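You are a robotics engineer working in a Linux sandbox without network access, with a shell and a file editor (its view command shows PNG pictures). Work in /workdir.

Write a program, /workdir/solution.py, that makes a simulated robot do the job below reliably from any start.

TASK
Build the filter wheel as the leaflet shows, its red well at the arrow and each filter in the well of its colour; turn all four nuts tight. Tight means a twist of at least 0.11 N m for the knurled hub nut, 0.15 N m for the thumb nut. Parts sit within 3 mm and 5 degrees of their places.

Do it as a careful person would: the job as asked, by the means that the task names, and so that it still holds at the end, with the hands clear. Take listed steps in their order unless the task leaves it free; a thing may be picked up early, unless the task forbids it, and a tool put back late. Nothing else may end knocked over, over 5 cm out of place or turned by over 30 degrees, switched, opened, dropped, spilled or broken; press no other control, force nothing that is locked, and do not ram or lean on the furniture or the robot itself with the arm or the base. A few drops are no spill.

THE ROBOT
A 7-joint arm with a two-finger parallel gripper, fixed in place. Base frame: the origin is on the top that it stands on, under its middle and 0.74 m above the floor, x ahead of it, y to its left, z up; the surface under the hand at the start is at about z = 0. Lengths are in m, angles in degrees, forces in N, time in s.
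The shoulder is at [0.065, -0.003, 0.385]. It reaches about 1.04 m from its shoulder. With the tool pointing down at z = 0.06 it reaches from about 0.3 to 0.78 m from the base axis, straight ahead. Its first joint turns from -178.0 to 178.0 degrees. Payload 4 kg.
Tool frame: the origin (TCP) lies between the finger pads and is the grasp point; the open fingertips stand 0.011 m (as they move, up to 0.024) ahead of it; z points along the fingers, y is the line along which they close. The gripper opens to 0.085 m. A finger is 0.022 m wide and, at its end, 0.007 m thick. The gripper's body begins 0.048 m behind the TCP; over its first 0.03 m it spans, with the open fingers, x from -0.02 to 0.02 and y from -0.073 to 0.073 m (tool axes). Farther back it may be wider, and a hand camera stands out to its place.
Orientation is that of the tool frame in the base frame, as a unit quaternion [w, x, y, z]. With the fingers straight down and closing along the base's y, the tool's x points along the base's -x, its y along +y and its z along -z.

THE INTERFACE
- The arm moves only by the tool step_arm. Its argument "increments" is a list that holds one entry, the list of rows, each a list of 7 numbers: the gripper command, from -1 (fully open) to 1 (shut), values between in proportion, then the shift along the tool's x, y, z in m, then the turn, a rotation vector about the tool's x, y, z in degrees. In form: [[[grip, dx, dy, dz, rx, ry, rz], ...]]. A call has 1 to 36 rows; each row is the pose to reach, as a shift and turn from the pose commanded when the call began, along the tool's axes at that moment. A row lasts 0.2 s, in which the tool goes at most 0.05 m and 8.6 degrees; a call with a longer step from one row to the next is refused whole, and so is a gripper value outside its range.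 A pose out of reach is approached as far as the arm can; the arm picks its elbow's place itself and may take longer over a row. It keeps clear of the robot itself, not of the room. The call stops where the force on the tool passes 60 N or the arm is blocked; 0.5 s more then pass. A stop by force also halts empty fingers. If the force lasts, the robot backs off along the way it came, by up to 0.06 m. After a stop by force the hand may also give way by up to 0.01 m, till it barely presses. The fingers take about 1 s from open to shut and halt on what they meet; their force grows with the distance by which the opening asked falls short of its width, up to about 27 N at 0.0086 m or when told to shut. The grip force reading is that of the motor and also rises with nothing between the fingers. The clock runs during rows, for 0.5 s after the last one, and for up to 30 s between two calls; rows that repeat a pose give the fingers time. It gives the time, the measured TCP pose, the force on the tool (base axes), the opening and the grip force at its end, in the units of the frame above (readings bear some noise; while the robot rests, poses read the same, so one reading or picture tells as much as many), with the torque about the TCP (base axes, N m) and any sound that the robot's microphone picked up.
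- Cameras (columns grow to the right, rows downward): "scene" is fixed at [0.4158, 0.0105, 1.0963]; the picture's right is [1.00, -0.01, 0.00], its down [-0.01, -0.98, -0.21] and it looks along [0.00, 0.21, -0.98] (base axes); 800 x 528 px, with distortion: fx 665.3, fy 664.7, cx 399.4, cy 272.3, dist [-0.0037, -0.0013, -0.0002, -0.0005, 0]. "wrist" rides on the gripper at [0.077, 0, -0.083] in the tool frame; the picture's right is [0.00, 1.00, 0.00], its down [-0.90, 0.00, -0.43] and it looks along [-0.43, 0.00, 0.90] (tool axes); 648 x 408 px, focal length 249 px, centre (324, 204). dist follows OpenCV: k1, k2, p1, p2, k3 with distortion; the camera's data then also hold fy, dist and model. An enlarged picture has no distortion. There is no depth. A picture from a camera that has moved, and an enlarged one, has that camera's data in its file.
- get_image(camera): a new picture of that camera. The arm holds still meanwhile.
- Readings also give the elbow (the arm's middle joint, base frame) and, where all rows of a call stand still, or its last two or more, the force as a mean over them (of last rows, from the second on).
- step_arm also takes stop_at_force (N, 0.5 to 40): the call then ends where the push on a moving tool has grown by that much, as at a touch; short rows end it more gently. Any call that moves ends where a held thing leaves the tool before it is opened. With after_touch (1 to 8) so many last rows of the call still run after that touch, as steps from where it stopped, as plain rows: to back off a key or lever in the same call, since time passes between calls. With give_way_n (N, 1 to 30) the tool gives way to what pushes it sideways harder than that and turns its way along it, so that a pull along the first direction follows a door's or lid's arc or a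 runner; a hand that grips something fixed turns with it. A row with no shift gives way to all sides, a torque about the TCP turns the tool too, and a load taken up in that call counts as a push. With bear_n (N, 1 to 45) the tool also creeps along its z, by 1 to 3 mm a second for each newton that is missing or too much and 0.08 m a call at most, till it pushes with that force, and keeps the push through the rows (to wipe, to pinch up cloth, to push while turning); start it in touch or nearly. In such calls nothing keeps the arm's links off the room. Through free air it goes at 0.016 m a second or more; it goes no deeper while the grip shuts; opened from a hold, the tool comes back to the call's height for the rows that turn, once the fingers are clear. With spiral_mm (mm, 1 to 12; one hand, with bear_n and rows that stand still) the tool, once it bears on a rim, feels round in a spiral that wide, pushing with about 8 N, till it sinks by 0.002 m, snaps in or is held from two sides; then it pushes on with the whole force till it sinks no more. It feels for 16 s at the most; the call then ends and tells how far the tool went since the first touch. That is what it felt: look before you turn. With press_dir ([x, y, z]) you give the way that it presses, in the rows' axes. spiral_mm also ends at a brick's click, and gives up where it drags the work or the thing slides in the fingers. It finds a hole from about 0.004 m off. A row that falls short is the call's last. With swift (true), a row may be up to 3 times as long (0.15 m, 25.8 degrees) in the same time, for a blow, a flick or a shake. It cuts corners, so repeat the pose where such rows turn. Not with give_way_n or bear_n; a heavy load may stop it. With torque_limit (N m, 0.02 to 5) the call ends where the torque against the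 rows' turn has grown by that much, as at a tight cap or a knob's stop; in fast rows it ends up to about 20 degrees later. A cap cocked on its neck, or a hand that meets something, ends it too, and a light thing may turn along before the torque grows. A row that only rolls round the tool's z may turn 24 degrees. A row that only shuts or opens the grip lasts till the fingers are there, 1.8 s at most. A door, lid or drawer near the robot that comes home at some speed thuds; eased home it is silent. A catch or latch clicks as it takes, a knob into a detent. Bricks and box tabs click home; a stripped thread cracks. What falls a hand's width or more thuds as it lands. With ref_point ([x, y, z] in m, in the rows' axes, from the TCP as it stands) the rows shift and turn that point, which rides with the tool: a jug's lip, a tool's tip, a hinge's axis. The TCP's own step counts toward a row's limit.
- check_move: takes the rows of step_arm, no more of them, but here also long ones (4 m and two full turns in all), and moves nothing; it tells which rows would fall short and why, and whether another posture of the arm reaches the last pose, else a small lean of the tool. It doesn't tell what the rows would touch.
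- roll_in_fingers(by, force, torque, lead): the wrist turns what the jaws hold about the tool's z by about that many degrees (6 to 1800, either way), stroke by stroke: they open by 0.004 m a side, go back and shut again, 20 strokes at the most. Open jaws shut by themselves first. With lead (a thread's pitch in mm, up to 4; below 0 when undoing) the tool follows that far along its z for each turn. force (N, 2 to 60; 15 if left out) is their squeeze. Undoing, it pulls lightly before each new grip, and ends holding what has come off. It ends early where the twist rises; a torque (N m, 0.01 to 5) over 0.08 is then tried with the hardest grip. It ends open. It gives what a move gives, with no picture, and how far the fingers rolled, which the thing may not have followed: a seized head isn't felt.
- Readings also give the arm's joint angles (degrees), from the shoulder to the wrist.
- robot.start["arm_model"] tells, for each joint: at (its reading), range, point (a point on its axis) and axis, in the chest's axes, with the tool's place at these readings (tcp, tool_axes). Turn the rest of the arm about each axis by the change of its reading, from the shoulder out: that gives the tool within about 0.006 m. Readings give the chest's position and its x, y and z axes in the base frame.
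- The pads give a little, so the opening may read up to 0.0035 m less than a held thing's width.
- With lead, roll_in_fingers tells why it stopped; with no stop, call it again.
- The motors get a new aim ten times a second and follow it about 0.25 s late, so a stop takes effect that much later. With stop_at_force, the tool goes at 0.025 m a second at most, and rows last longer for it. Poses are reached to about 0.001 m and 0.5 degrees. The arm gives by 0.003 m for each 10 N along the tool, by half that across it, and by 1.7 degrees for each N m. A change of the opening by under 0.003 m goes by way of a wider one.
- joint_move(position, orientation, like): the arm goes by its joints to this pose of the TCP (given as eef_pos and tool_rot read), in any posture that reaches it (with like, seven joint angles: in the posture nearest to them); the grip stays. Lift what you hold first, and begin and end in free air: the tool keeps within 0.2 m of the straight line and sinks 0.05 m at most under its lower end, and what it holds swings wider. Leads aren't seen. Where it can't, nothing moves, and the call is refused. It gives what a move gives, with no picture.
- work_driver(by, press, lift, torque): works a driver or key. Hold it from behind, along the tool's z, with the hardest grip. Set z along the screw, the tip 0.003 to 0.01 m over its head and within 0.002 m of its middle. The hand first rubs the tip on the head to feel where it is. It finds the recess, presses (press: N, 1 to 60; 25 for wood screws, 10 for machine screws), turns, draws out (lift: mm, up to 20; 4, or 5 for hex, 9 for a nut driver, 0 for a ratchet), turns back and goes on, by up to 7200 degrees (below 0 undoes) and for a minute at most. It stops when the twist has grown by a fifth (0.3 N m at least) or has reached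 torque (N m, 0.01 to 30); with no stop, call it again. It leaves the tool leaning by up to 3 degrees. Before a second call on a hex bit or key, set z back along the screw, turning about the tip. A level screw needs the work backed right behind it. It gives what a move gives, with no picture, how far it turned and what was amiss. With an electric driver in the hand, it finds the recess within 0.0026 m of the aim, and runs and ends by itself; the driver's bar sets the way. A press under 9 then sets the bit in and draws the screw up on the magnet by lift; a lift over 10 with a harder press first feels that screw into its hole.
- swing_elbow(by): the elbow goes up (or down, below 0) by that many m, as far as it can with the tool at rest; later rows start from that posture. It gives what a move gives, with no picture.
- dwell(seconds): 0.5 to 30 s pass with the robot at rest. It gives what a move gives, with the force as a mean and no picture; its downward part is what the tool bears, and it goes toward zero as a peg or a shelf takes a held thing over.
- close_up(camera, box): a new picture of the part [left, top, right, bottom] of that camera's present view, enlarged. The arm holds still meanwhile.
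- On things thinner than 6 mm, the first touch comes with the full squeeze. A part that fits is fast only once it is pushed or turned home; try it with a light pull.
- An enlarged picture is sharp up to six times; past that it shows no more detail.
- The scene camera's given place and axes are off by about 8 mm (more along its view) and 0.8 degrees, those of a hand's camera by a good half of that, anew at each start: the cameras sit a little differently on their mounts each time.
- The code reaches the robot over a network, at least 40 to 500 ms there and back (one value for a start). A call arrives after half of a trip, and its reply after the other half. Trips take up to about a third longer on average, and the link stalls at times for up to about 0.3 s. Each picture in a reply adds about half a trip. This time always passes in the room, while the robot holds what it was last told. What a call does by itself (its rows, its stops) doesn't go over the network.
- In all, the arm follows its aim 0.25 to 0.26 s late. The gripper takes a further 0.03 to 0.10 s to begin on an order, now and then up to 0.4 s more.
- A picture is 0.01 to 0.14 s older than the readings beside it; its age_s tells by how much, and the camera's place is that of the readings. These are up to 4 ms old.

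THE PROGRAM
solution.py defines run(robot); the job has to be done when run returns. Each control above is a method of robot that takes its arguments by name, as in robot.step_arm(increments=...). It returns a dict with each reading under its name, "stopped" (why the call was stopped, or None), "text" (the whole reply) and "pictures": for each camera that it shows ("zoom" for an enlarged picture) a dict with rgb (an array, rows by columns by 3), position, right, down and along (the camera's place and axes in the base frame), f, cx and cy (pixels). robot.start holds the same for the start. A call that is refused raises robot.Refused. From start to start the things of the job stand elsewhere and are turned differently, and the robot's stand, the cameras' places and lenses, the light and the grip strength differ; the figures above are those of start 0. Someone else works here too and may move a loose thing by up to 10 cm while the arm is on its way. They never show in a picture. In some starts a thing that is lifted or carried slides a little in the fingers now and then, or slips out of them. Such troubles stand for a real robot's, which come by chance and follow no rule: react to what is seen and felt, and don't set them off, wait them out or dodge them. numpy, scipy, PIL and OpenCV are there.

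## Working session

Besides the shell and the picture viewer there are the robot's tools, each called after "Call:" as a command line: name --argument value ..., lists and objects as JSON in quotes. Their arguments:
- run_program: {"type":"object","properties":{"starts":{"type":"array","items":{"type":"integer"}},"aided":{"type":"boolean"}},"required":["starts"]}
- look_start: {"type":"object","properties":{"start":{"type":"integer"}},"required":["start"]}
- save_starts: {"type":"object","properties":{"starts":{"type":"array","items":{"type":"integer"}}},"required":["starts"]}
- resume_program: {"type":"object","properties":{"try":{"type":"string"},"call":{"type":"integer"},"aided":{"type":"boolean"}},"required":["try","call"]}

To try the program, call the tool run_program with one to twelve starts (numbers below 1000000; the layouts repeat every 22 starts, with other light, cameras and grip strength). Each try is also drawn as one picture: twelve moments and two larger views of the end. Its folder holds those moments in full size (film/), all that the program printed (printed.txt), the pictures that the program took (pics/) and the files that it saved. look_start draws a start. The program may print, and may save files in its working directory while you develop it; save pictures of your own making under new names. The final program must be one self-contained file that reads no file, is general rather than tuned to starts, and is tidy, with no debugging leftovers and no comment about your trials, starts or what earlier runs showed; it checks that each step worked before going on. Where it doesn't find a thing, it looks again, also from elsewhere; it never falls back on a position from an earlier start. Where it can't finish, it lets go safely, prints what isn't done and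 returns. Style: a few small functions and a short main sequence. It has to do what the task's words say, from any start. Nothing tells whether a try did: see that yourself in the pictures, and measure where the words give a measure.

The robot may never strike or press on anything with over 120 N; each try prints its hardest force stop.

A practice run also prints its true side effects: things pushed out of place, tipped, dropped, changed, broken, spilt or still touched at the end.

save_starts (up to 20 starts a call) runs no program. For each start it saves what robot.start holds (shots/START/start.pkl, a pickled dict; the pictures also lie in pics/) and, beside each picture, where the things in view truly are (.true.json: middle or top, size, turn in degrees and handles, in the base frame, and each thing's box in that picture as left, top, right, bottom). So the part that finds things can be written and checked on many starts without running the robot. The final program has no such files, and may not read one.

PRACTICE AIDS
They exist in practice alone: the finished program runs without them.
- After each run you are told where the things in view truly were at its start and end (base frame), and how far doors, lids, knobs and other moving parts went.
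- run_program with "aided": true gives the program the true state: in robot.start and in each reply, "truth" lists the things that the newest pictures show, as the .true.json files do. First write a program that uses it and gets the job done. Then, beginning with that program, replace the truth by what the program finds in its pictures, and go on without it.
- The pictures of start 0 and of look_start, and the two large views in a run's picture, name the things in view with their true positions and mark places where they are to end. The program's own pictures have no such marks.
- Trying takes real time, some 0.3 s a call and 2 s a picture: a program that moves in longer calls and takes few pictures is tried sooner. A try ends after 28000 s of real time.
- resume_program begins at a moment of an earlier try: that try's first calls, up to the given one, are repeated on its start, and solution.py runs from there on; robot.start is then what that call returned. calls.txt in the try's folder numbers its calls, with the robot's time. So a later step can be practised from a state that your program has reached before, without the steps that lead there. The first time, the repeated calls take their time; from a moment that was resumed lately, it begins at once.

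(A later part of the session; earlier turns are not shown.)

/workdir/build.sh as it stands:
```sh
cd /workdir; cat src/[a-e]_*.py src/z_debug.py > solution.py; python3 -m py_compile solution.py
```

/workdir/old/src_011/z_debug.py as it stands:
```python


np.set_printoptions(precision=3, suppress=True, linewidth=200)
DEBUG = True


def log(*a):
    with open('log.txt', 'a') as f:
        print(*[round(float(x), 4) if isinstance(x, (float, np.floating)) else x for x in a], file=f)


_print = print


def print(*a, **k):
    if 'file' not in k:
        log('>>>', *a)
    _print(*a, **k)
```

Call:
run_program --starts '[220,221,222,223,224,225,226,227,228,229,230,231]' --aided true

```text
start 220: the program ran to its end; ended at 1119 s after 417 calls; force stops 0; side effects: none; picture: runs/021_start220/film.png
truly, at the start (base frame, m): wheel base middle [0.351, 0.292, 0.035], turned 0.0 degrees; bronze bush middle [0.396, 0.098, 0.006], turned 77.0 degrees; filter wheel middle [0.125, 0.329, 0.009], turned 4.0 degrees; filter cell middle [0.489, 0.107, 0.008], turned 105.0 degrees; filter cell middle [0.552, 0.216, 0.008], turned -50.0 degrees; filter cell middle [0.744, 0.238, 0.008], turned 36.0 degrees; filter cell middle [0.716, 0.291, 0.008], turned -67.0 degrees; filter cell middle [0.424, 0.148, 0.008], turned 88.0 degrees; filter cell middle [0.496, 0.182, 0.008], turned 69.0 degrees; clamp disc middle [-0.009, 0.285, 0.007], turned -31.0 degrees; spacer sleeve middle [0.05, 0.584, 0.019], turned -62.0 degrees; spacer sleeve middle [0.024, 0.428, 0.019], turned 128.0 degrees; wheel cover middle [0.558, 0.407, 0.009], turned -4.0 degrees; knurled hub nut middle [0.318, 0.461, 0.006], turned -104.0 degrees; thumb nut middle [0.518, 0.279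, 0.007], turned 18.0 degrees; thumb nut middle [0.835, 0.405, 0.007], turned 88.0 degrees
truly, at the end (base frame, m): wheel base middle [0.351, 0.291, 0.035], turned 0.0 degrees; filter wheel middle [0.351, 0.29, 0.037], turned -3.0 degrees; filter cell middle [0.348, 0.246, 0.039], turned 178.0 degrees; filter cell middle [0.387, 0.266, 0.039], turned -107.0 degrees; filter cell middle [0.39, 0.31, 0.039], turned 43.0 degrees; filter cell middle [0.353, 0.333, 0.039], turned -5.0 degrees; filter cell middle [0.315, 0.314, 0.039], turned 23.0 degrees; filter cell middle [0.312, 0.27, 0.039], turned 74.0 degrees; clamp disc middle [0.35, 0.289, 0.053], turned 149.0 degrees; spacer sleeve middle [0.05, 0.584, 0.019], turned -62.0 degrees; spacer sleeve middle [0.165, 0.235, 0.019], turned -149.0 degrees; spacer sleeve middle [0.024, 0.428, 0.019], turned 128.0 degrees; wheel cover middle [0.558, 0.407, 0.009], turned -4.0 degrees; knurled hub nut middle [0.351, 0.289, 0.065], turned 72.0 degrees; thumb nut middle [0.518, 0.279, 0.007], turned 18.0 degrees; thumb nut middle [0.835, 0.405, 0.007], turned 88.0 degrees
purple cell: it is no longer where it was seen 301.5 [0.423 0.146 0.049] 0.0377
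hub nut: TEST DROP 436.9 [0.318 0.462 0.085] 0.0354
hub nut: it does not go in 485.1 [0.351 0.289 0.139] 0.0261
hub nut: it does not go in 533.6 [0.351 0.289 0.139] 0.0263
hub nut: it does not go in 587.4 [0.349 0.289 0.14 ] 0.0255
hub nut: it does not go in 639.3 [0.35 0.29 0.14] 0.0242
Stopped at the hub nut: the nut did not run down and come tight. Not done: hub nut, spacer, spacer, spacer, cover, thumb nut, thumb nut, thumb nut

start 221: the program ran to its end; ended at 2031 s after 595 calls; force stops 0; side effects: none; picture: runs/021_start221/film.png
truly, at the start (base frame, m): wheel base middle [0.493, -0.075, 0.035], turned -46.0 degrees; bronze bush middle [0.511, 0.136, 0.006], turned 0.0 degrees; filter wheel middle [0.337, 0.085, 0.009], turned -5.0 degrees; filter cell middle [0.534, -0.467, 0.008], turned -128.0 degrees; filter cell middle [0.28, -0.151, 0.008], turned -100.0 degrees; filter cell middle [0.606, 0.023, 0.008], turned -89.0 degrees; filter cell middle [0.357, -0.237, 0.008], turned 10.0 degrees; filter cell middle [0.69, -0.419, 0.008], turned -178.0 degrees; filter cell middle [0.583, -0.256, 0.008], turned 48.0 degrees; clamp disc middle [0.335, 0.341, 0.007], turned -48.0 degrees; spacer sleeve middle [0.546, 0.079, 0.019], turned -124.0 degrees; spacer sleeve middle [0.364, -0.167, 0.019], turned -133.0 degrees; spacer sleeve middle [0.307, 0.22, 0.019], turned -69.0 degrees; wheel cover middle [0.725, -0.163, 0.009], turned -38.0 degrees; knurled hub nut middle [0.426, 0.18, 0.006], turned 160.0 degrees; thumb nut middle [0.883, -0.322, 0.007], turned 67.0 degrees
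truly, at the end (base frame, m): wheel base middle [0.493, -0.075, 0.035], turned -46.0 degrees; filter wheel middle [0.492, -0.077, 0.037], turned -47.0 degrees; filter cell middle [0.46, -0.107, 0.039], turned -42.0 degrees; filter cell middle [0.502, -0.12, 0.039], turned -135.0 degrees; filter cell middle [0.534, -0.09, 0.039], turned -109.0 degrees; filter cell middle [0.524, -0.046, 0.039], turned 87.0 degrees; filter cell middle [0.482, -0.034, 0.039], turned -84.0 degrees; filter cell middle [0.45, -0.064, 0.039], turned 9.0 degrees; clamp disc middle [0.492, -0.077, 0.053], turned -110.0 degrees; spacer sleeve middle [0.4, -0.06, 0.034], turned 147.0 degrees; spacer sleeve middle [0.504, -0.168, 0.034], turned 78.0 degrees; spacer sleeve middle [0.548, -0.023, 0.034], turned -10.0 degrees; wheel cover middle [0.499, -0.069, 0.062], turned -47.0 degrees; knurled hub nut middle [0.492, -0.076, 0.066], turned 123.0 degrees; thumb nut middle [0.548, -0.023, 0.064], turned 51.0 degrees; thumb nut middle [0.4, -0.06, 0.064], turned -84.0 degrees
white cell: TEST DROP 330.5 [ 0.583 -0.255  0.085] 0.0372
purple cell: a move ended short (stopped in row 1: the held thing left the tool; the commanded pose is now the measured one) 430.3 [ 0.572 -0.25   0.092] 0.0
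spacer: TEST DROP 867.4 [0.306 0.22  0.085] 0.0246
spacer: TEST DROP 1088.8 [ 0.364 -0.167  0.065] 0.025
spacer: a move ended short (stopped in row 3: the held thing left the tool; the commanded pose is now the measured one) 1121.8 [ 0.368 -0.177  0.086] 0.0
The filter wheel is built.

start 222: the program ran to its end; ended at 1903 s after 639 calls; force stops 0; side effects: none; picture: runs/021_start222/film.png
truly, at the start (base frame, m): wheel base middle [0.449, 0.003, 0.035], turned -46.0 degrees; bronze bush middle [0.14, 0.016, 0.006], turned 17.0 degrees; filter wheel middle [0.256, 0.174, 0.009], turned -122.0 degrees; filter cell middle [0.478, -0.203, 0.008], turned 19.0 degrees; filter cell middle [0.357, 0.115, 0.008], turned -117.0 degrees; filter cell middle [0.462, -0.336, 0.008], turned -18.0 degrees; filter cell middle [0.542, -0.237, 0.008], turned -141.0 degrees; filter cell middle [0.538, -0.357, 0.008], turned 156.0 degrees; filter cell middle [0.421, -0.181, 0.008], turned 168.0 degrees; clamp disc middle [0.095, 0.263, 0.007], turned -165.0 degrees; spacer sleeve middle [0.283, -0.141, 0.019], turned 161.0 degrees; spacer sleeve middle [0.533, 0.149, 0.019], turned 33.0 degrees; spacer sleeve middle [0.372, 0.31, 0.019], turned -95.0 degrees; wheel cover middle [0.663, -0.091, 0.009], turned -48.0 degrees; knurled hub nut middle [0.51, -0.146, 0.006], turned 23.0 degrees; thumb nut middle [0.657, -0.283, 0.007], turned 173.0 degrees
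truly, at the end (base frame, m): wheel base middle [0.448, 0.005, 0.035], turned -46.0 degrees; filter wheel middle [0.447, 0.004, 0.037], turned -45.0 degrees; filter cell middle [0.416, -0.027, 0.039], turned 87.0 degrees; filter cell middle [0.458, -0.039, 0.039], turned 144.0 degrees; filter cell middle [0.49, -0.008, 0.039], turned -145.0 degrees; filter cell middle [0.479, 0.035, 0.039], turned -124.0 degrees; filter cell middle [0.436, 0.047, 0.039], turned 110.0 degrees; filter cell middle [0.405, 0.015, 0.039], turned 176.0 degrees; clamp disc middle [0.447, 0.003, 0.053], turned 111.0 degrees; spacer sleeve middle [0.461, -0.089, 0.034], turned 122.0 degrees; spacer sleeve middle [0.503, 0.058, 0.034], turned 22.0 degrees; spacer sleeve middle [0.356, 0.019, 0.034], turned 171.0 degrees; wheel cover middle [0.454, 0.011, 0.062], turned -46.0 degrees; knurled hub nut middle [0.447, 0.004, 0.066], turned -56.0 degrees; thumb nut middle [0.46, -0.089, 0.064], turned -61.0 degrees; thumb nut middle [0.503, 0.058, 0.064], turned 118.0 degrees
green cell: it is no longer where it was seen 200.1 [ 0.465 -0.337  0.051] 0.0377
green cell: TEST DROP 240.2 [ 0.395 -0.391  0.065] 0.0377
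blue cell: TEST DROP 455.1 [ 0.54  -0.237  0.086] 0.0365
hub nut: TEST DROP 559.9 [ 0.51  -0.145  0.086] 0.0348
spacer: TEST DROP 834.9 [ 0.282 -0.141  0.086] 0.0245
spacer: TEST DROP 991.3 [ 0.37  -0.112  0.085] 0.0246
The filter wheel is built.

start 223: the program ran to its end; ended at 2142 s after 839 calls; force stops 0; side effects: none; picture: runs/021_start223/film.png
truly, at the start (base frame, m): wheel base middle [0.425, 0.283, 0.035], turned 91.0 degrees; bronze bush middle [0.274, 0.405, 0.006], turned -8.0 degrees; filter wheel middle [0.198, 0.264, 0.009], turned -3.0 degrees; filter cell middle [0.603, 0.457, 0.008], turned 5.0 degrees; filter cell middle [0.713, 0.109, 0.008], turned -16.0 degrees; filter cell middle [0.472, 0.103, 0.008], turned -92.0 degrees; filter cell middle [0.858, 0.236, 0.008], turned -57.0 degrees; filter cell middle [0.584, 0.386, 0.008], turned -156.0 degrees; filter cell middle [0.531, 0.029, 0.008], turned -98.0 degrees; clamp disc middle [0.006, 0.408, 0.007], turned 87.0 degrees; spacer sleeve middle [0.37, 0.142, 0.019], turned -104.0 degrees; spacer sleeve middle [0.088, 0.326, 0.019], turned 123.0 degrees; spacer sleeve middle [0.516, 0.407, 0.019], turned 143.0 degrees; wheel cover middle [0.859, 0.385, 0.009], turned 163.0 degrees; knurled hub nut middle [0.536, 0.09, 0.006], turned -123.0 degrees; thumb nut middle [0.704, -0.008, 0.007], turned -83.0 degrees
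truly, at the end (base frame, m): wheel base middle [0.425, 0.283, 0.035], turned 91.0 degrees; filter wheel middle [0.427, 0.284, 0.037], turned 98.0 degrees; filter cell middle [0.47, 0.29, 0.039], turned -34.0 degrees; filter cell middle [0.443, 0.324, 0.039], turned 39.0 degrees; filter cell middle [0.4, 0.319, 0.039], turned 99.0 degrees; filter cell middle [0.858, 0.236, 0.008], turned -57.0 degrees; filter cell middle [0.584, 0.386, 0.008], turned -156.0 degrees; filter cell middle [0.453, 0.249, 0.039], turned 21.0 degrees; clamp disc middle [0.006, 0.408, 0.007], turned 87.0 degrees; spacer sleeve middle [0.37, 0.142, 0.019], turned -104.0 degrees; spacer sleeve middle [0.088, 0.326, 0.019], turned 123.0 degrees; spacer sleeve middle [0.516, 0.407, 0.019], turned 143.0 degrees; wheel cover middle [0.859, 0.385, 0.009], turned 163.0 degrees; knurled hub nut middle [0.536, 0.09, 0.006], turned -123.0 degrees; thumb nut middle [0.704, -0.008, 0.007], turned -83.0 degrees; thumb nut middle [0.647, 0.204, 0.007], turned -162.0 degrees
green cell: TEST DROP 185.9 [0.472 0.103 0.084] 0.0364
white cell: not in its place
white cell: the fingers missed it 610.6 [0.528 0.478 0.032] 0.0
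white cell: the fingers missed it 746.7 [-0.267 -0.176  0.028] 0.0
white cell: the fingers missed it 777.8 [-0.21  -0.152  0.029] 0.0
white cell: the fingers missed it 1009.2 [-0.218 -0.07   0.03 ] 0.0001
white cell: the arm finds no way to get there 1057.2 [-0.136  0.543  0.141] 0.0853
white cell: the arm finds no way to get there 1310.8 [-0.207  0.525  0.109] 0.0853
white cell: the fingers missed it 1747.7 [-0.231 -0.089  0.033] 0.0001
white cell: the fingers missed it 1814.7 [-0.221 -0.094  0.033] 0.0001
white cell: the arm finds no way to get there 2095.1 [0.526 0.474 0.12 ] 0.0848
white cell: the arm finds no way to get there 2112.4 [0.099 0.185 0.183] 0.0848
white cell: the arm finds no way to get there 2125.4 [0.116 0.193 0.182] 0.0848
Stopped at the white cell: it failed again and again. Not done: white cell, purple cell, blue cell, disc, hub nut, spacer, spacer, spacer, cover, thumb nut, thumb nut, thumb nut

start 224: the program ran to its end; ended at 2013 s after 573 calls; force stops 0; side effects: none; picture: runs/021_start224/film.png
truly, at the start (base frame, m): wheel base middle [0.45, 0.291, 0.035], turned 0.0 degrees; bronze bush middle [0.438, 0.109, 0.006], turned 155.0 degrees; filter wheel middle [0.234, 0.352, 0.009], turned 3.0 degrees; filter cell middle [0.423, 0.451, 0.008], turned 11.0 degrees; filter cell middle [0.56, 0.131, 0.008], turned 98.0 degrees; filter cell middle [0.713, 0.205, 0.008], turned 175.0 degrees; filter cell middle [0.767, 0.076, 0.008], turned 123.0 degrees; filter cell middle [0.848, 0.44, 0.008], turned 61.0 degrees; filter cell middle [0.607, 0.247, 0.008], turned -31.0 degrees; clamp disc middle [0.095, 0.297, 0.007], turned 160.0 degrees; spacer sleeve middle [0.478, 0.444, 0.019], turned -115.0 degrees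; spacer sleeve middle [0.235, 0.452, 0.019], turned -94.0 degrees; spacer sleeve middle [0.357, 0.107, 0.019], turned 22.0 degrees; wheel cover middle [0.668, 0.389, 0.009], turned -8.0 degrees; knurled hub nut middle [0.365, 0.151, 0.006], turned 58.0 degrees; thumb nut middle [0.882, 0.282, 0.007], turned 168.0 degrees
truly, at the end (base frame, m): wheel base middle [0.45, 0.289, 0.035], turned 0.0 degrees; filter wheel middle [0.45, 0.288, 0.037], turned 0.0 degrees; filter cell middle [0.45, 0.244, 0.039], turned 59.0 degrees; filter cell middle [0.488, 0.266, 0.039], turned 52.0 degrees; filter cell middle [0.487, 0.31, 0.039], turned -92.0 degrees; filter cell middle [0.449, 0.332, 0.039], turned -155.0 degrees; filter cell middle [0.412, 0.31, 0.039], turned 0.0 degrees; filter cell middle [0.412, 0.265, 0.039], turned -28.0 degrees; clamp disc middle [0.45, 0.288, 0.053], turned 112.0 degrees; spacer sleeve middle [0.45, 0.366, 0.034], turned -69.0 degrees; spacer sleeve middle [0.375, 0.232, 0.034], turned -122.0 degrees; spacer sleeve middle [0.525, 0.233, 0.034], turned -101.0 degrees; wheel cover middle [0.45, 0.298, 0.062], turned -1.0 degrees; knurled hub nut middle [0.45, 0.288, 0.066], turned 15.0 degrees; thumb nut middle [0.525, 0.232, 0.064], turned 154.0 degrees; thumb nut middle [0.45, 0.366, 0.064], turned -99.0 degrees
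bush: it is no longer where it was seen 107.4 [0.44  0.108 0.048] 0.0316
bush: TEST DROP 156.1 [0.389 0.047 0.085] 0.0309
green cell: TEST DROP 294.3 [0.714 0.204 0.086] 0.0364
thumb nut: TEST DROP 1437.3 [0.607 0.25  0.084] 0.0315
The filter wheel is built.

start 225: the program ran to its end; ended at 1973 s after 735 calls; force stops 0; side effects: none; picture: runs/021_start225/film.png
truly, at the start (base frame, m): wheel base middle [0.31, 0.29, 0.035], turned 5.0 degrees; bronze bush middle [-0.064, 0.424, 0.006], turned 92.0 degrees; filter wheel middle [0.077, 0.303, 0.009], turned 59.0 degrees; filter cell middle [0.33, 0.464, 0.008], turned -163.0 degrees; filter cell middle [0.662, 0.36, 0.008], turned 143.0 degrees; filter cell middle [0.474, 0.25, 0.008], turned 57.0 degrees; filter cell middle [0.493, 0.066, 0.008], turned -104.0 degrees; filter cell middle [0.158, 0.173, 0.008], turned -174.0 degrees; filter cell middle [0.54, 0.137, 0.008], turned -151.0 degrees; clamp disc middle [-0.076, 0.329, 0.007], turned 4.0 degrees; spacer sleeve middle [0.288, 0.058, 0.019], turned 136.0 degrees; spacer sleeve middle [0.393, 0.46, 0.019], turned 135.0 degrees; spacer sleeve middle [0.103, 0.436, 0.019], turned 28.0 degrees; wheel cover middle [0.525, 0.411, 0.009], turned 0.0 degrees; knurled hub nut middle [0.006, 0.434, 0.006], turned -48.0 degrees; thumb nut middle [0.37, 0.079, 0.007], turned 129.0 degrees
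truly, at the end (base frame, m): wheel base middle [0.31, 0.29, 0.035], turned 5.0 degrees; filter wheel middle [0.31, 0.289, 0.037], turned 5.0 degrees; filter cell middle [0.314, 0.245, 0.039], turned -118.0 degrees; filter cell middle [0.35, 0.271, 0.039], turned 88.0 degrees; filter cell middle [0.345, 0.314, 0.039], turned 50.0 degrees; filter cell middle [0.305, 0.333, 0.039], turned -18.0 degrees; filter cell middle [0.27, 0.306, 0.039], turned 149.0 degrees; filter cell middle [0.274, 0.263, 0.039], turned -132.0 degrees; clamp disc middle [0.31, 0.289, 0.053], turned -59.0 degrees; spacer sleeve middle [0.239, 0.228, 0.034], turned -131.0 degrees; spacer sleeve middle [0.389, 0.239, 0.034], turned 46.0 degrees; spacer sleeve middle [0.304, 0.366, 0.034], turned 39.0 degrees; wheel cover middle [0.31, 0.299, 0.062], turned 5.0 degrees; knurled hub nut middle [0.31, 0.288, 0.066], turned -111.0 degrees; thumb nut middle [0.304, 0.366, 0.064], turned 143.0 degrees; thumb nut middle [0.389, 0.24, 0.064], turned 166.0 degrees
bush: TEST DROP 96.7 [-0.066  0.425  0.065] 0.0307
green cell: it is no longer where it was seen 334.4 [0.473 0.251 0.049] 0.0386
green cell: TEST DROP 369.5 [0.517 0.298 0.085] 0.0365
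spacer: TEST DROP 964.8 [0.388 0.03  0.085] 0.0251
thumb nut: TEST DROP 1127.0 [0.575 0.277 0.085] 0.0321
thumb nut: TEST DROP 1696.2 [0.468 0.307 0.065] 0.0314
The filter wheel is built.

start 226: the program ran to its end; ended at 397 s after 175 calls; force stops 0; side effects: none; picture: runs/021_start226/film.png
truly, at the start (base frame, m): wheel base middle [0.378, 0.247, 0.035], turned 0.0 degrees; bronze bush middle [0.2, 0.486, 0.006], turned -76.0 degrees; filter wheel middle [0.143, 0.319, 0.009], turned 19.0 degrees; filter cell middle [0.79, 0.359, 0.008], turned -170.0 degrees; filter cell middle [0.783, 0.291, 0.008], turned -55.0 degrees; filter cell middle [0.876, 0.315, 0.008], turned -113.0 degrees; filter cell middle [0.367, 0.072, 0.008], turned -85.0 degrees; filter cell middle [0.696, 0.276, 0.008], turned 118.0 degrees; filter cell middle [0.323, 0.434, 0.008], turned 176.0 degrees; clamp disc middle [-0.037, 0.269, 0.007], turned 170.0 degrees; spacer sleeve middle [0.146, 0.444, 0.019], turned 151.0 degrees; spacer sleeve middle [-0.013, 0.43, 0.019], turned 106.0 degrees; spacer sleeve middle [0.372, 0.373, 0.019], turned 170.0 degrees; wheel cover middle [0.619, 0.397, 0.009], turned 177.0 degrees; knurled hub nut middle [0.281, 0.031, 0.006], turned 21.0 degrees; thumb nut middle [0.753, 0.178, 0.007], turned -88.0 degrees
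truly, at the end (base frame, m): wheel base middle [0.378, 0.247, 0.035], turned 0.0 degrees; filter wheel middle [0.379, 0.246, 0.037], turned -4.0 degrees; filter cell middle [0.79, 0.359, 0.008], turned -170.0 degrees; filter cell middle [0.783, 0.291, 0.008], turned -55.0 degrees; filter cell middle [0.419, 0.265, 0.039], turned -105.0 degrees; filter cell middle [0.367, 0.072, 0.008], turned -85.0 degrees; filter cell middle [0.696, 0.276, 0.008], turned 118.0 degrees; filter cell middle [0.323, 0.434, 0.008], turned 176.0 degrees; clamp disc middle [-0.037, 0.269, 0.007], turned 170.0 degrees; spacer sleeve middle [0.146, 0.444, 0.019], turned 151.0 degrees; spacer sleeve middle [-0.013, 0.43, 0.019], turned 106.0 degrees; spacer sleeve middle [0.372, 0.373, 0.019], turned 170.0 degrees; wheel cover middle [0.619, 0.397, 0.009], turned 177.0 degrees; knurled hub nut middle [0.281, 0.031, 0.006], turned 21.0 degrees; thumb nut middle [0.753, 0.178, 0.007], turned -88.0 degrees; thumb nut middle [0.576, 0.203, 0.007], turned 59.0 degrees
green cell: not in its place
Stopped at the green cell: it is nowhere to be found. Not done: green cell, yellow cell, red cell, white cell, purple cell, blue cell, disc, hub nut, spacer, spacer, spacer, cover, thumb nut, thumb nut, thumb nut

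start 227: the program ran to its end; ended at 2054 s after 667 calls; force stops 0; side effects: none; picture: runs/021_start227/film.png
truly, at the start (base frame, m): wheel base middle [0.446, 0.274, 0.035], turned 88.0 degrees; bronze bush middle [0.382, 0.11, 0.006], turned 130.0 degrees; filter wheel middle [0.195, 0.254, 0.009], turned 146.0 degrees; filter cell middle [0.688, 0.214, 0.008], turned 146.0 degrees; filter cell middle [0.504, 0.097, 0.008], turned -162.0 degrees; filter cell middle [0.589, 0.226, 0.008], turned 153.0 degrees; filter cell middle [0.669, 0.163, 0.008], turned -90.0 degrees; filter cell middle [0.749, 0.201, 0.008], turned 123.0 degrees; filter cell middle [0.746, 0.026, 0.008], turned -43.0 degrees; clamp disc middle [0.222, 0.076, 0.007], turned 99.0 degrees; spacer sleeve middle [0.166, 0.385, 0.019], turned 13.0 degrees; spacer sleeve middle [0.456, 0.428, 0.019], turned -165.0 degrees; spacer sleeve middle [0.288, 0.405, 0.019], turned 168.0 degrees; wheel cover middle [0.823, 0.36, 0.009], turned -15.0 degrees; knurled hub nut middle [0.038, 0.346, 0.006], turned 56.0 degrees; thumb nut middle [0.592, 0.313, 0.007], turned 62.0 degrees
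truly, at the end (base frame, m): wheel base middle [0.445, 0.274, 0.035], turned 88.0 degrees; filter wheel middle [0.447, 0.273, 0.037], turned 87.0 degrees; filter cell middle [0.491, 0.271, 0.039], turned -17.0 degrees; filter cell middle [0.471, 0.31, 0.039], turned -117.0 degrees; filter cell middle [0.427, 0.312, 0.039], turned -112.0 degrees; filter cell middle [0.404, 0.276, 0.039], turned -1.0 degrees; filter cell middle [0.424, 0.237, 0.039], turned 162.0 degrees; filter cell middle [0.467, 0.235, 0.039], turned 69.0 degrees; clamp disc middle [0.447, 0.274, 0.053], turned 108.0 degrees; spacer sleeve middle [0.505, 0.347, 0.034], turned -16.0 degrees; spacer sleeve middle [0.499, 0.197, 0.034], turned 32.0 degrees; spacer sleeve middle [0.369, 0.276, 0.034], turned 168.0 degrees; wheel cover middle [0.436, 0.274, 0.062], turned 88.0 degrees; knurled hub nut middle [0.447, 0.274, 0.066], turned 2.0 degrees; thumb nut middle [0.505, 0.347, 0.064], turned -121.0 degrees; thumb nut middle [0.369, 0.277, 0.064], turned -59.0 degrees
red cell: TEST DROP 280.0 [0.687 0.215 0.085] 0.0376
blue cell: TEST DROP 429.2 [0.667 0.162 0.064] 0.0376
spacer: TEST DROP 831.8 [0.287 0.405 0.086] 0.0248
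thumb nut: TEST DROP 1215.4 [0.652 0.209 0.085] 0.0317
thumb nut: TEST DROP 1733.8 [0.591 0.312 0.085] 0.0325
The filter wheel is built.

start 228: the program ran to its end; ended at 365 s after 147 calls; force stops 0; side effects: none; picture: runs/021_start228/film.png
truly, at the start (base frame, m): wheel base middle [0.452, 0.229, 0.035], turned 2.0 degrees; bronze bush middle [0.653, 0.05, 0.006], turned -140.0 degrees; filter wheel middle [0.208, 0.32, 0.009], turned 7.0 degrees; filter cell middle [0.777, 0.138, 0.008], turned -75.0 degrees; filter cell middle [0.837, 0.124, 0.008], turned -145.0 degrees; filter cell middle [0.748, 0.247, 0.008], turned 172.0 degrees; filter cell middle [0.926, 0.295, 0.008], turned 151.0 degrees; filter cell middle [0.479, 0.391, 0.008], turned 168.0 degrees; filter cell middle [0.631, 0.161, 0.008], turned 32.0 degrees; clamp disc middle [0.082, 0.464, 0.007], turned 121.0 degrees; spacer sleeve middle [0.073, 0.38, 0.019], turned -112.0 degrees; spacer sleeve middle [0.293, 0.158, 0.019], turned 37.0 degrees; spacer sleeve middle [0.333, 0.377, 0.019], turned 129.0 degrees; wheel cover middle [0.675, 0.361, 0.009], turned 0.0 degrees; knurled hub nut middle [0.244, 0.186, 0.006], turned 129.0 degrees; thumb nut middle [0.703, 0.175, 0.007], turned -73.0 degrees
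truly, at the end (base frame, m): wheel base middle [0.452, 0.229, 0.035], turned 2.0 degrees; bronze bush middle [0.459, 0.21, 0.022], turned -171.0 degrees; filter wheel middle [0.208, 0.32, 0.009], turned 7.0 degrees; filter cell middle [0.777, 0.138, 0.008], turned -75.0 degrees; filter cell middle [0.837, 0.124, 0.008], turned -145.0 degrees; filter cell middle [0.748, 0.247, 0.008], turned 172.0 degrees; filter cell middle [0.926, 0.295, 0.008], turned 151.0 degrees; filter cell middle [0.479, 0.391, 0.008], turned 168.0 degrees; filter cell middle [0.631, 0.161, 0.008], turned 32.0 degrees; clamp disc middle [0.082, 0.464, 0.007], turned 121.0 degrees; spacer sleeve middle [0.073, 0.38, 0.019], turned -112.0 degrees; spacer sleeve middle [0.293, 0.158, 0.019], turned 37.0 degrees; spacer sleeve middle [0.333, 0.377, 0.019], turned 129.0 degrees; wheel cover middle [0.675, 0.361, 0.009], turned 0.0 degrees; knurled hub nut middle [0.244, 0.186, 0.006], turned 129.0 degrees; thumb nut middle [0.703, 0.175, 0.007], turned -73.0 degrees
bush: TEST DROP 92.5 [0.654 0.05  0.085] 0.0314
bush: a move ended short (stopped in row 1: the held thing left the tool; the commanded pose is now the measured one) 183.5 [0.451 0.227 0.148] 0.0
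Stopped at the bush: it is nowhere to be found. Not done: bush, wheel, green cell, yellow cell, red cell, white cell, purple cell, blue cell, disc, hub nut, spacer, spacer, spacer, cover, thumb nut, thumb nut, thumb nut

start 229: the program ran to its end; ended at 383 s after 160 calls; force stops 0; side effects: none; picture: runs/021_start229/film.png
truly, at the start (base frame, m): wheel base middle [0.415, 0.232, 0.035], turned 1.0 degrees; bronze bush middle [0.215, 0.119, 0.006], turned -134.0 degrees; filter wheel middle [0.188, 0.307, 0.009], turned 20.0 degrees; filter cell middle [0.796, 0.341, 0.008], turned 178.0 degrees; filter cell middle [0.566, 0.072, 0.008], turned 15.0 degrees; filter cell middle [0.349, 0.089, 0.008], turned 100.0 degrees; filter cell middle [0.67, 0.213, 0.008], turned -166.0 degrees; filter cell middle [0.65, 0.162, 0.008], turned -90.0 degrees; filter cell middle [0.86, 0.284, 0.008], turned -78.0 degrees; clamp disc middle [-0.014, 0.408, 0.007], turned -80.0 degrees; spacer sleeve middle [0.312, 0.414, 0.019], turned -177.0 degrees; spacer sleeve middle [0.04, 0.34, 0.019], turned 88.0 degrees; spacer sleeve middle [0.112, 0.414, 0.019], turned 109.0 degrees; wheel cover middle [0.625, 0.361, 0.009], turned 0.0 degrees; knurled hub nut middle [0.063, 0.396, 0.006], turned -114.0 degrees; thumb nut middle [0.72, 0.211, 0.007], turned -17.0 degrees
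truly, at the end (base frame, m): wheel base middle [0.415, 0.232, 0.035], turned 1.0 degrees; bronze bush middle [0.429, 0.192, 0.022], turned 158.0 degrees; filter wheel middle [0.188, 0.307, 0.009], turned 20.0 degrees; filter cell middle [0.796, 0.341, 0.008], turned 178.0 degrees; filter cell middle [0.566, 0.072, 0.008], turned 15.0 degrees; filter cell middle [0.349, 0.089, 0.008], turned 100.0 degrees; filter cell middle [0.67, 0.213, 0.008], turned -166.0 degrees; filter cell middle [0.65, 0.162, 0.008], turned -90.0 degrees; filter cell middle [0.86, 0.284, 0.008], turned -78.0 degrees; clamp disc middle [-0.014, 0.408, 0.007], turned -80.0 degrees; spacer sleeve middle [0.312, 0.414, 0.019], turned -177.0 degrees; spacer sleeve middle [0.04, 0.34, 0.019], turned 88.0 degrees; spacer sleeve middle [0.112, 0.414, 0.019], turned 109.0 degrees; wheel cover middle [0.625, 0.361, 0.009], turned 0.0 degrees; knurled hub nut middle [0.063, 0.396, 0.006], turned -114.0 degrees; thumb nut middle [0.72, 0.211, 0.007], turned -17.0 degrees
bush: TEST DROP 123.0 [0.392 0.031 0.065] 0.0306
bush: a move ended short (stopped in row 1: the held thing left the tool; the commanded pose is now the measured one) 167.5 [0.414 0.228 0.152] 0.0
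Stopped at the bush: it is nowhere to be found. Not done: bush, wheel, green cell, yellow cell, red cell, white cell, purple cell, blue cell, disc, hub nut, spacer, spacer, spacer, cover, thumb nut, thumb nut, thumb nut

start 230: the program ran to its end; ended at 1897 s after 687 calls; force stops 0; side effects: none; picture: runs/021_start230/film.png
truly, at the start (base frame, m): wheel base middle [0.433, -0.144, 0.035], turned 43.0 degrees; bronze bush middle [0.489, 0.147, 0.006], turned -174.0 degrees; filter wheel middle [0.289, 0.067, 0.009], turned -20.0 degrees; filter cell middle [0.493, -0.01, 0.008], turned -55.0 degrees; filter cell middle [0.647, -0.416, 0.008], turned -95.0 degrees; filter cell middle [0.376, -0.383, 0.008], turned 76.0 degrees; filter cell middle [0.719, -0.47, 0.008], turned 39.0 degrees; filter cell middle [0.569, -0.388, 0.008], turned -114.0 degrees; filter cell middle [0.621, -0.07, 0.008], turned 61.0 degrees; clamp disc middle [0.182, 0.201, 0.007], turned 107.0 degrees; spacer sleeve middle [0.563, -0.014, 0.019], turned -133.0 degrees; spacer sleeve middle [0.565, 0.091, 0.019], turned -48.0 degrees; spacer sleeve middle [0.449, 0.051, 0.019], turned -77.0 degrees; wheel cover middle [0.724, -0.17, 0.009], turned 34.0 degrees; knurled hub nut middle [0.242, 0.26, 0.006], turned -120.0 degrees; thumb nut middle [0.471, -0.386, 0.007], turned -34.0 degrees
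truly, at the end (base frame, m): wheel base middle [0.433, -0.143, 0.035], turned 43.0 degrees; filter wheel middle [0.434, -0.145, 0.037], turned 42.0 degrees; filter cell middle [0.464, -0.177, 0.039], turned -112.0 degrees; filter cell middle [0.477, -0.135, 0.039], turned -46.0 degrees; filter cell middle [0.448, -0.102, 0.039], turned 173.0 degrees; filter cell middle [0.405, -0.112, 0.039], turned 26.0 degrees; filter cell middle [0.392, -0.154, 0.039], turned -65.0 degrees; filter cell middle [0.421, -0.187, 0.039], turned -40.0 degrees; clamp disc middle [0.434, -0.145, 0.053], turned 40.0 degrees; spacer sleeve middle [0.417, -0.236, 0.034], turned -135.0 degrees; spacer sleeve middle [0.381, -0.087, 0.034], turned -24.0 degrees; spacer sleeve middle [0.527, -0.134, 0.034], turned 74.0 degrees; wheel cover middle [0.428, -0.136, 0.062], turned 43.0 degrees; knurled hub nut middle [0.434, -0.144, 0.066], turned 165.0 degrees; thumb nut middle [0.416, -0.236, 0.064], turned -33.0 degrees; thumb nut middle [0.527, -0.134, 0.064], turned -57.0 degrees
wheel: it is no longer where it was seen 119.2 [0.292 0.067 0.053] 0.0359
green cell: TEST DROP 220.6 [ 0.376 -0.384  0.084] 0.0371
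spacer: TEST DROP 839.7 [ 0.562 -0.012  0.067] 0.0248
spacer: TEST DROP 902.3 [0.449 0.052 0.085] 0.0251
spacer: it slid in the fingers 1066.5 [ 0.527 -0.131  0.133] 0.0148
thumb nut: TEST DROP 1392.0 [ 0.473 -0.388  0.086] 0.0316
The filter wheel is built.

start 231: the program ran to its end; ended at 386 s after 140 calls; force stops 0; side effects: none; picture: runs/021_start231/film.png
truly, at the start (base frame, m): wheel base middle [0.48, -0.072, 0.035], turned -44.0 degrees; bronze bush middle [0.307, 0.037, 0.006], turned -136.0 degrees; filter wheel middle [0.378, 0.137, 0.009], turned -47.0 degrees; filter cell middle [0.618, 0.017, 0.008], turned 124.0 degrees; filter cell middle [0.6, -0.381, 0.008], turned 170.0 degrees; filter cell middle [0.448, -0.292, 0.008], turned -169.0 degrees; filter cell middle [0.64, -0.321, 0.008], turned 11.0 degrees; filter cell middle [0.324, -0.228, 0.008], turned 134.0 degrees; filter cell middle [0.563, -0.242, 0.008], turned 9.0 degrees; clamp disc middle [0.239, 0.177, 0.007], turned 56.0 degrees; spacer sleeve middle [0.281, 0.246, 0.019], turned -153.0 degrees; spacer sleeve middle [0.517, 0.12, 0.019], turned 131.0 degrees; spacer sleeve middle [0.571, 0.051, 0.019], turned -121.0 degrees; wheel cover middle [0.706, -0.134, 0.009], turned -44.0 degrees; knurled hub nut middle [0.474, 0.283, 0.006], turned -126.0 degrees; thumb nut middle [0.846, -0.254, 0.007], turned -78.0 degrees
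truly, at the end (base frame, m): wheel base middle [0.48, -0.072, 0.035], turned -44.0 degrees; bronze bush middle [0.424, 0.003, 0.022], turned 148.0 degrees; filter wheel middle [0.378, 0.137, 0.009], turned -47.0 degrees; filter cell middle [0.618, 0.017, 0.008], turned 124.0 degrees; filter cell middle [0.6, -0.381, 0.008], turned 170.0 degrees; filter cell middle [0.448, -0.292, 0.008], turned -169.0 degrees; filter cell middle [0.64, -0.321, 0.008], turned 11.0 degrees; filter cell middle [0.324, -0.228, 0.008], turned 134.0 degrees; filter cell middle [0.563, -0.242, 0.008], turned 9.0 degrees; clamp disc middle [0.239, 0.177, 0.007], turned 56.0 degrees; spacer sleeve middle [0.281, 0.246, 0.019], turned -153.0 degrees; spacer sleeve middle [0.517, 0.12, 0.019], turned 131.0 degrees; spacer sleeve middle [0.571, 0.051, 0.019], turned -121.0 degrees; wheel cover middle [0.706, -0.134, 0.009], turned -44.0 degrees; knurled hub nut middle [0.474, 0.283, 0.006], turned -126.0 degrees; thumb nut middle [0.846, -0.254, 0.007], turned -78.0 degrees
bush: TEST DROP 142.3 [0.386 0.034 0.086] 0.0311
bush: the arm finds no way to get there 220.5 [0.393 0.008 0.113] 0.0845
bush: the arm finds no way to get there 237.0 [0.389 0.003 0.114] 0.0845
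bush: the arm finds no way to get there 251.2 [0.388 0.002 0.114] 0.0845
bush: the arm finds no way to get there 266.9 [0.39  0.003 0.114] 0.0845
bush: the arm finds no way to get there 282.0 [0.388 0.003 0.114] 0.0845
bush: the arm finds no way to get there 297.8 [0.39  0.003 0.114] 0.0845
bush: the arm finds no way to get there 314.0 [0.389 0.003 0.114] 0.0845
bush: the arm finds no way to get there 327.7 [0.388 0.003 0.114] 0.0845
bush: the arm finds no way to get there 343.3 [0.39  0.003 0.114] 0.0845
bush: the arm finds no way to get there 358.3 [0.39  0.003 0.114] 0.0845
bush: the arm finds no way to get there 372.7 [0.39  0.003 0.114] 0.0845
Stopped at the bush: it failed again and again. Not done: bush, wheel, green cell, yellow cell, red cell, white cell, purple cell, blue cell, disc, hub nut, spacer, spacer, spacer, cover, thumb nut, thumb nut, thumb nut
```

```bash
cd /workdir && sh build.sh && echo "--- 220"; sed -n '/TEST DROP/,$p' runs/021_start220/log.txt | grep -v "rest\|  base" | cut -c1-200 | head -60; echo "--- 223"; grep -B9 -m1 "not in its place" runs/021_start223/log.txt | cut -c1-160; echo "--- 226"; grep -B9 -m1 "not in its place" runs/021_start226/log.txt | cut -c1-160
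```

```text
--- 220
[244/88] >>> hub nut: TEST DROP 436.9 [0.318 0.462 0.085] 0.0354
[252/92]   sight hub nut [ 0.562 -0.149  0.     0.   ] 0.5224
[252/92] located hub nut red [ -8.112   0.213 -89.711] [334.527 456.667   0.   ] 0.8843 lean 0 floor 0.0 TRUE knurled hub nut [0.334, 0.457, 0.006] tilt 180 yaw -73.0
[255/93]   sight hub nut [0.426 0.303 0.    0.   ] 0.4082
[257/93] picked [ 0.533 58.988  0.027  0.     0.   ] err [-0.427  0.233 -0.28 ] width 0.0261 to 0.0 0.0 off [ 0.036  0.    26.747] room 17.9703
[258/94]   sight hub nut [-0.849  0.142  0.     0.   ] 0.4827
[263/96]   sight hub nut [-0.649  0.083  0.     0.   ] 0.5223
[264/96]   over [-0.345 -0.554] -0.1294
[265/96]   touch True 3.5014 [0.6, 0.2, 0.1]
[266/96]   STOP stopped in row 3: it sank and bears again, or is held from two sides; the commanded pose is now the measured one 0.0261
[266/96]   spiral stopped in row 3: it sank and bears again, or is held from two sides; the commanded pose is now the measured one
[266/96]   touch False -7.0985 [-0.3, -0.3, 0.1]
[271/98]   sight hub nut [-0.879 -0.195  0.     0.   ] 0.4138
[272/98]   over [ 0.412 -1.004] -0.1401
[274/98]   touch False -3.9986 [0.9, -0.2, 0.1]
[275/98] >>> hub nut: it does not go in 485.1 [0.351 0.289 0.139] 0.0261
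[281/100] set down [ 0.36  20.913  0.028  0.     0.   ] True [ 0.397  0.129 -0.001] lift 0.001
[287/102]   sight hub nut [ 0.206 -0.304  0.     0.   ] 0.4941
[287/102] located hub nut red [ -0.14    0.21  -37.999] [397.107 129.018   0.   ] 0.8986 lean 0 floor 0.0 
[290/103]   sight hub nut [0.169 0.284 0.    0.   ] 0.426
[292/103] picked [ 0.361 20.943  0.027  0.     0.   ] err [ 0.093  0.682 -0.48 ] width 0.0263 to 0.0 0.0 off [-0.317  0.    26.551] room 27.8702
[293/104]   sight hub nut [-0.917  0.129  0.     0.   ] 0.5232
[298/106]   sight hub nut [-0.807 -0.009  0.     0.   ] 0.3344
[299/106]   over [-0.544 -0.394] 0.2325
[301/106]   touch False -2.5024 [0.2, 0.2, 0.2]
[306/108]   sight hub nut [-0.753 -0.112  0.     0.   ] 0.3267
[307/108]   over [ 1.363 -0.919] -0.3095
[309/108]   touch False -4.0024 [1.0, 1.0, -0.6]
[310/108] >>> hub nut: it does not go in 533.6 [0.351 0.289 0.139] 0.0263
[316/110] set down [ 0.36  20.87   0.028  0.     0.   ] True [ 0.398  0.128 -0.   ] lift 0.001
[322/112]   sight hub nut [ 0.143 -0.054  0.     0.   ] 0.5015
[322/112] located hub nut red [ 0.255  0.699 -0.113] [398.206 127.626   0.   ] 0.8319 lean 0 floor 0.0 TRUE knurled hub nut [0.398, 0.128, 0.006] tilt 180 yaw -110.0
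[325/113]   sight hub nut [0.479 0.264 0.    0.   ] 0.4541
[327/113] picked [ 0.361 20.675  0.027  0.     0.   ] err [-0.606 -0.126  0.42 ] width 0.026 to 0.0 0.0 off [ 0.554  0.    27.45 ] room 27.8702
[328/114]   sight hub nut [-0.723  0.112  0.     0.   ] 0.5089
[333/116]   sight hub nut [-0.997  0.09   0.     0.   ] 0.4811
[334/116]   over [0.034 0.345] 0.1309
[336/116]   touch False -4.1 [0.3, 0.6, 0.0]
[341/118]   sight hub nut [-0.137 -0.325  0.     0.   ] 0.3591
[342/118]   over [-0.448  0.575] 0.1332
[343/118]   touch True 3.4976 [0.0, -0.3, 0.4]
[344/118]   STOP stopped in row 3: it sank and bears again, or is held from two sides; the commanded pose is now the measured one 0.0255
[344/118]   spiral stopped in row 3: it sank and bears again, or is held from two sides; the commanded pose is now the measured one
[344/118]   touch False -8.0982 [-0.6, 0.7, 1.7]
[345/118] >>> hub nut: it does not go in 587.4 [0.349 0.289 0.14 ] 0.0255
[351/120] set down [ 0.359 68.895  0.028  0.     0.   ] True [ 0.191  0.337 -0.002] lift 0.001
[357/122]   sight hub nut [-0.179 -0.336  0.     0.   ] 0.4685
[357/122] located hub nut red [ 0.051  1.101 48.144] [190.696 335.646   0.   ] 0.8859 lean 0 floor 0.0 TRUE knurled hub nut [0.191, 0.336, 0.006] tilt 180 yaw -57.0
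[360/123]   sight hub nut [0.465 0.686 0.    0.   ] 0.44
[362/123] picked [ 0.36  68.725  0.027  0.     0.   ] err [-0.396 -0.546  0.52 ] width 0.0253 to 0.0 0.0 off [ 0.64   0.    27.548] room 27.0
[363/124]   sight hub nut [-0.404  0.078  0.     0.   ] 0.4815
[368/126]   sight hub nut [-0.049  0.063  0.     0.   ] 0.3197
[369/126]   over [-1.574 -0.644] -0.1476
[371/126]   touch False -4.5013 [-2.3, -0.6, 0.9]
[376/128]   sight hub nut [0.075 0.052 0.    0.   ] 0.4877
[377/128]   over [-0.098  0.131] 0.3989
[378/128]   touch True 3.899 [0.0, -0.2, 0.7]
[379/128]   STOP stopped in row 3: it sank and bears again, or is held from two sides; the commanded pose is now the measured one 0.0242
[379/128]   spiral stopped in row 3: it sank and bears again, or is held from two sides; the commanded pose is now the measured one
[379/128]   touch False -5.0954 [0.0, -0.2, 0.4]
--- 223
[197/65]   sight cell [0.296 0.185 0.    0.   ] 0.4485
[200/66]   base [0.231 0.353 0.026] [54.802 49.198]
[200/66]   wheel 6.75 0.9755
[202/67]   sight cell [0.022 0.54  0.    0.   ] 0.3658
[203/67]   over [ 0.973 -0.413] -0.1103
[205/67]   touch False -0.595 [0.0, 0.2, 1.8]
[208/68]   sight cell [ 6.608 -3.038  0.     0.   ] 0.4662
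[210/69]   base [-0.464 -0.061 -0.005] [59.529 53.471]
[213/70]   sight cell [4.367 3.561 0.    0.   ] 0.3874
[213/70] >>> white cell: not in its place
--- 226
[92/35]   sight cell [0.267 0.032 0.    0.   ] 0.7833
[95/36]   base [-0.519  0.757  0.014] [53.647 48.353]
[95/36]   wheel -0.25 0.882
[97/37]   sight cell [0.372 0.118 0.    0.   ] 0.7541
[98/37]   over [ 1.67  -1.691] -0.1158
[100/37]   touch False 0.2005 [-1.3, -0.3, 1.1]
[103/38]   sight cell [ 0.521 -3.631  0.     0.   ] 0.7682
[105/39]   base [ 0.092 -0.558  0.008] [48.755 63.245]
[108/40]   sight cell [-2.863 -2.291  0.     0.   ] 0.7464
[108/40] >>> green cell: not in its place
```

```bash
cd /workdir && grep -h "more" runs/021_start*/log.txt | awk '{print $3, ($4=="None"?"slip":"stop")}' | sort | uniq -c | sort -rn | head; grep -h "HEARD" runs/021_start*/log.txt | cut -d']' -f2- | sort | uniq -c; grep -h ELBOW runs/021*/log.txt | cut -c1-60 | head -30; for s in 228 229; do grep -B8 "left the tool" runs/021_start$s/log.txt | cut -c1-170 | head -12; done
```

```text
     48 1.0 stop
     10 45.0 slip
      8 2.0 stop
      4 0.0 stop
      2 10.0 stop
[255/88]   ELBOW -0.1198 -0.03 None [46.4, 40.3, -7.8, 114.3
[339/110]   ELBOW -0.1259 -0.0262 None [27.9, 36.2, -7.0, 12
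[355/112]   ELBOW 0.1058 0.0448 None [23.3, 31.7, 17.7, 128.
[87/31]   ELBOW 0.1013 0.0453 None [-30.5, 46.9, 15.6, 97.3,
[25/14]   ELBOW 0.1119 0.0571 None [76.0, 42.1, 19.5, 110.9,
[163/53]   ELBOW 0.1451 0.0556 None [54.8, 42.0, 20.0, 96.5,
[262/88]   ELBOW 0.2279 0.041 None [-165.2, 27.8, 17.7, 136.
[272/90]   ELBOW -0.1657 -0.1645 None [110.2, 44.6, -46.8, 1
[276/91]   ELBOW -0.1526 -0.034 None [34.4, 51.9, -8.8, 80.2
[300/97]   ELBOW 0.1119 0.0537 None [-131.8, 32.2, 21.3, 134
[324/101]   ELBOW -0.23 -0.034 None [118.9, 44.4, -8.1, 97.5
[331/103]   ELBOW 0.1591 0.0612 None [137.1, 52.7, 21.9, 80.
[345/106]   ELBOW -0.1092 -0.1071 None [110.1, 42.3, -31.0, 
[349/107]   ELBOW -0.1192 -0.05 None [109.1, 51.1, -13.8, 87
[353/108]   ELBOW -0.1368 -0.0487 None [115.4, 51.0, -12.5, 
[373/119]   ELBOW 0.1515 0.0407 None [-144.7, 32.3, 15.9, 13
[403/123]   ELBOW -0.2088 -0.1477 None [71.5, 54.2, -37.9, 1
[432/134]   ELBOW 0.1293 0.0545 None [140.4, 40.4, 18.9, 109
[436/135]   ELBOW 0.112 0.0364 None [46.3, 51.5, 13.1, 81.4,
[452/145]   ELBOW 0.215 0.0744 None [-156.0, 29.9, 30.1, 136
[486/154]   ELBOW -0.2115 -0.2115 None [113.9, 49.2, -59.7, 
[490/155]   ELBOW -0.2349 -0.1843 None [133.7, 43.4, -54.9, 
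[527/156]   ELBOW -0.2937 -0.0621 None [146.3, 43.3, -15.6, 
[617/159]   ELBOW 0.1303 0.0529 None [122.3, 53.1, 14.2, 110
[626/161]   ELBOW 0.104 0.0387 None [151.6, 35.6, 14.6, 122.
[637/162]   ELBOW 0.269 0.2501 None [131.9, 43.8, 96.0, 128.
[695/169]   ELBOW 0.1178 0.0623 None [-157.1, 31.3, 24.9, 14
[736/177]   ELBOW -0.1525 -0.0476 None [114.9, 53.6, -13.1, 
[758/181]   ELBOW 0.1084 0.0644 None [127.9, 46.8, 20.0, 102
[805/184]   ELBOW 0.2093 0.2102 None [137.9, 41.3, 78.4, 116
[59/23]   ELBOW -0.1447 -0.0539 None [0.6, 44.2, -14.2, 105.8, 18.8, 32.2, -16.8]
[61/25]   rest bush [0.531 0.084 0.   ] [(0, 97, 0.91), (90, 26, 0.44)]
[61/25]   sight bush [ 0.19  -0.148  0.     0.   ] 0.5117
[61/25] located bush orange [ 1.113 -0.188 40.502] [530.614  84.41    0.   ] 0.8121 lean 0 floor 0.0 TRUE bronze bush [0.531, 0.085, 0.006] tilt 180 yaw -157.0
[64/26]   sight bush [-0.416  0.355  0.     0.   ] 0.4476
[66/26] picked [ 0.478 10.168  0.027  0.     0.   ] err [ 0.386  0.89  -0.16 ] width 0.022 to 0.0 0.0 off [-0.536  0.    27.09 ] room 15.2506
[67/27]   sight bush [-0.622 -0.162  0.     0.   ] 0.4024
[70/28]   base [-0.069  0.144 -0.024] [75.326 69.674]
[71/28]   STOP stopped in row 1: the held thing left the tool; the commanded pose is now the measured one 0.0
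[71/28] >>> bush: a move ended short (stopped in row 1: the held thing left the tool; the commanded pose is now the measured one) 183.5 [0.451 0.227 0.148] 0.0
[59/24] NOT THERE Thing(kind='bush', pose=array([   0.383,    0.012, -119.964]), colour='orange', score=1.2, lean=np.float64(0.0), floor=0)
[63/26]   rest bush [0.439 0.033 0.   ] [(0, 98, 0.94), (90, 24, 0.42)]
[63/26]   sight bush [ 0.22 -0.06  0.    0.  ] 0.567
[63/26] located bush orange [-0.565  0.341  0.   ] [439.161  32.652   0.   ] 0.8297 lean 0 floor 0.0 TRUE bronze bush [0.439, 0.033, 0.006] tilt 180 yaw 158.0
[66/27]   sight bush [-0.524 -0.243  0.     0.   ] 0.4866
[68/27] picked [0.381 4.922 0.027 0.    0.   ] err [ 0.039 -0.252 -0.351] width 0.0218 to 0.0 0.0 off [-0.014 -0.    26.898] room 53.6307
[69/28]   sight bush [-0.732 -0.302  0.     0.   ] 0.4592
[72/29]   base [-0.048 -0.003 -0.031] [74.044 64.956]
[73/29]   STOP stopped in row 1: the held thing left the tool; the commanded pose is now the measured one 0.0
[73/29] >>> bush: a move ended short (stopped in row 1: the held thing left the tool; the commanded pose is now the measured one) 167.5 [0.414 0.228 0.152] 0.0
```

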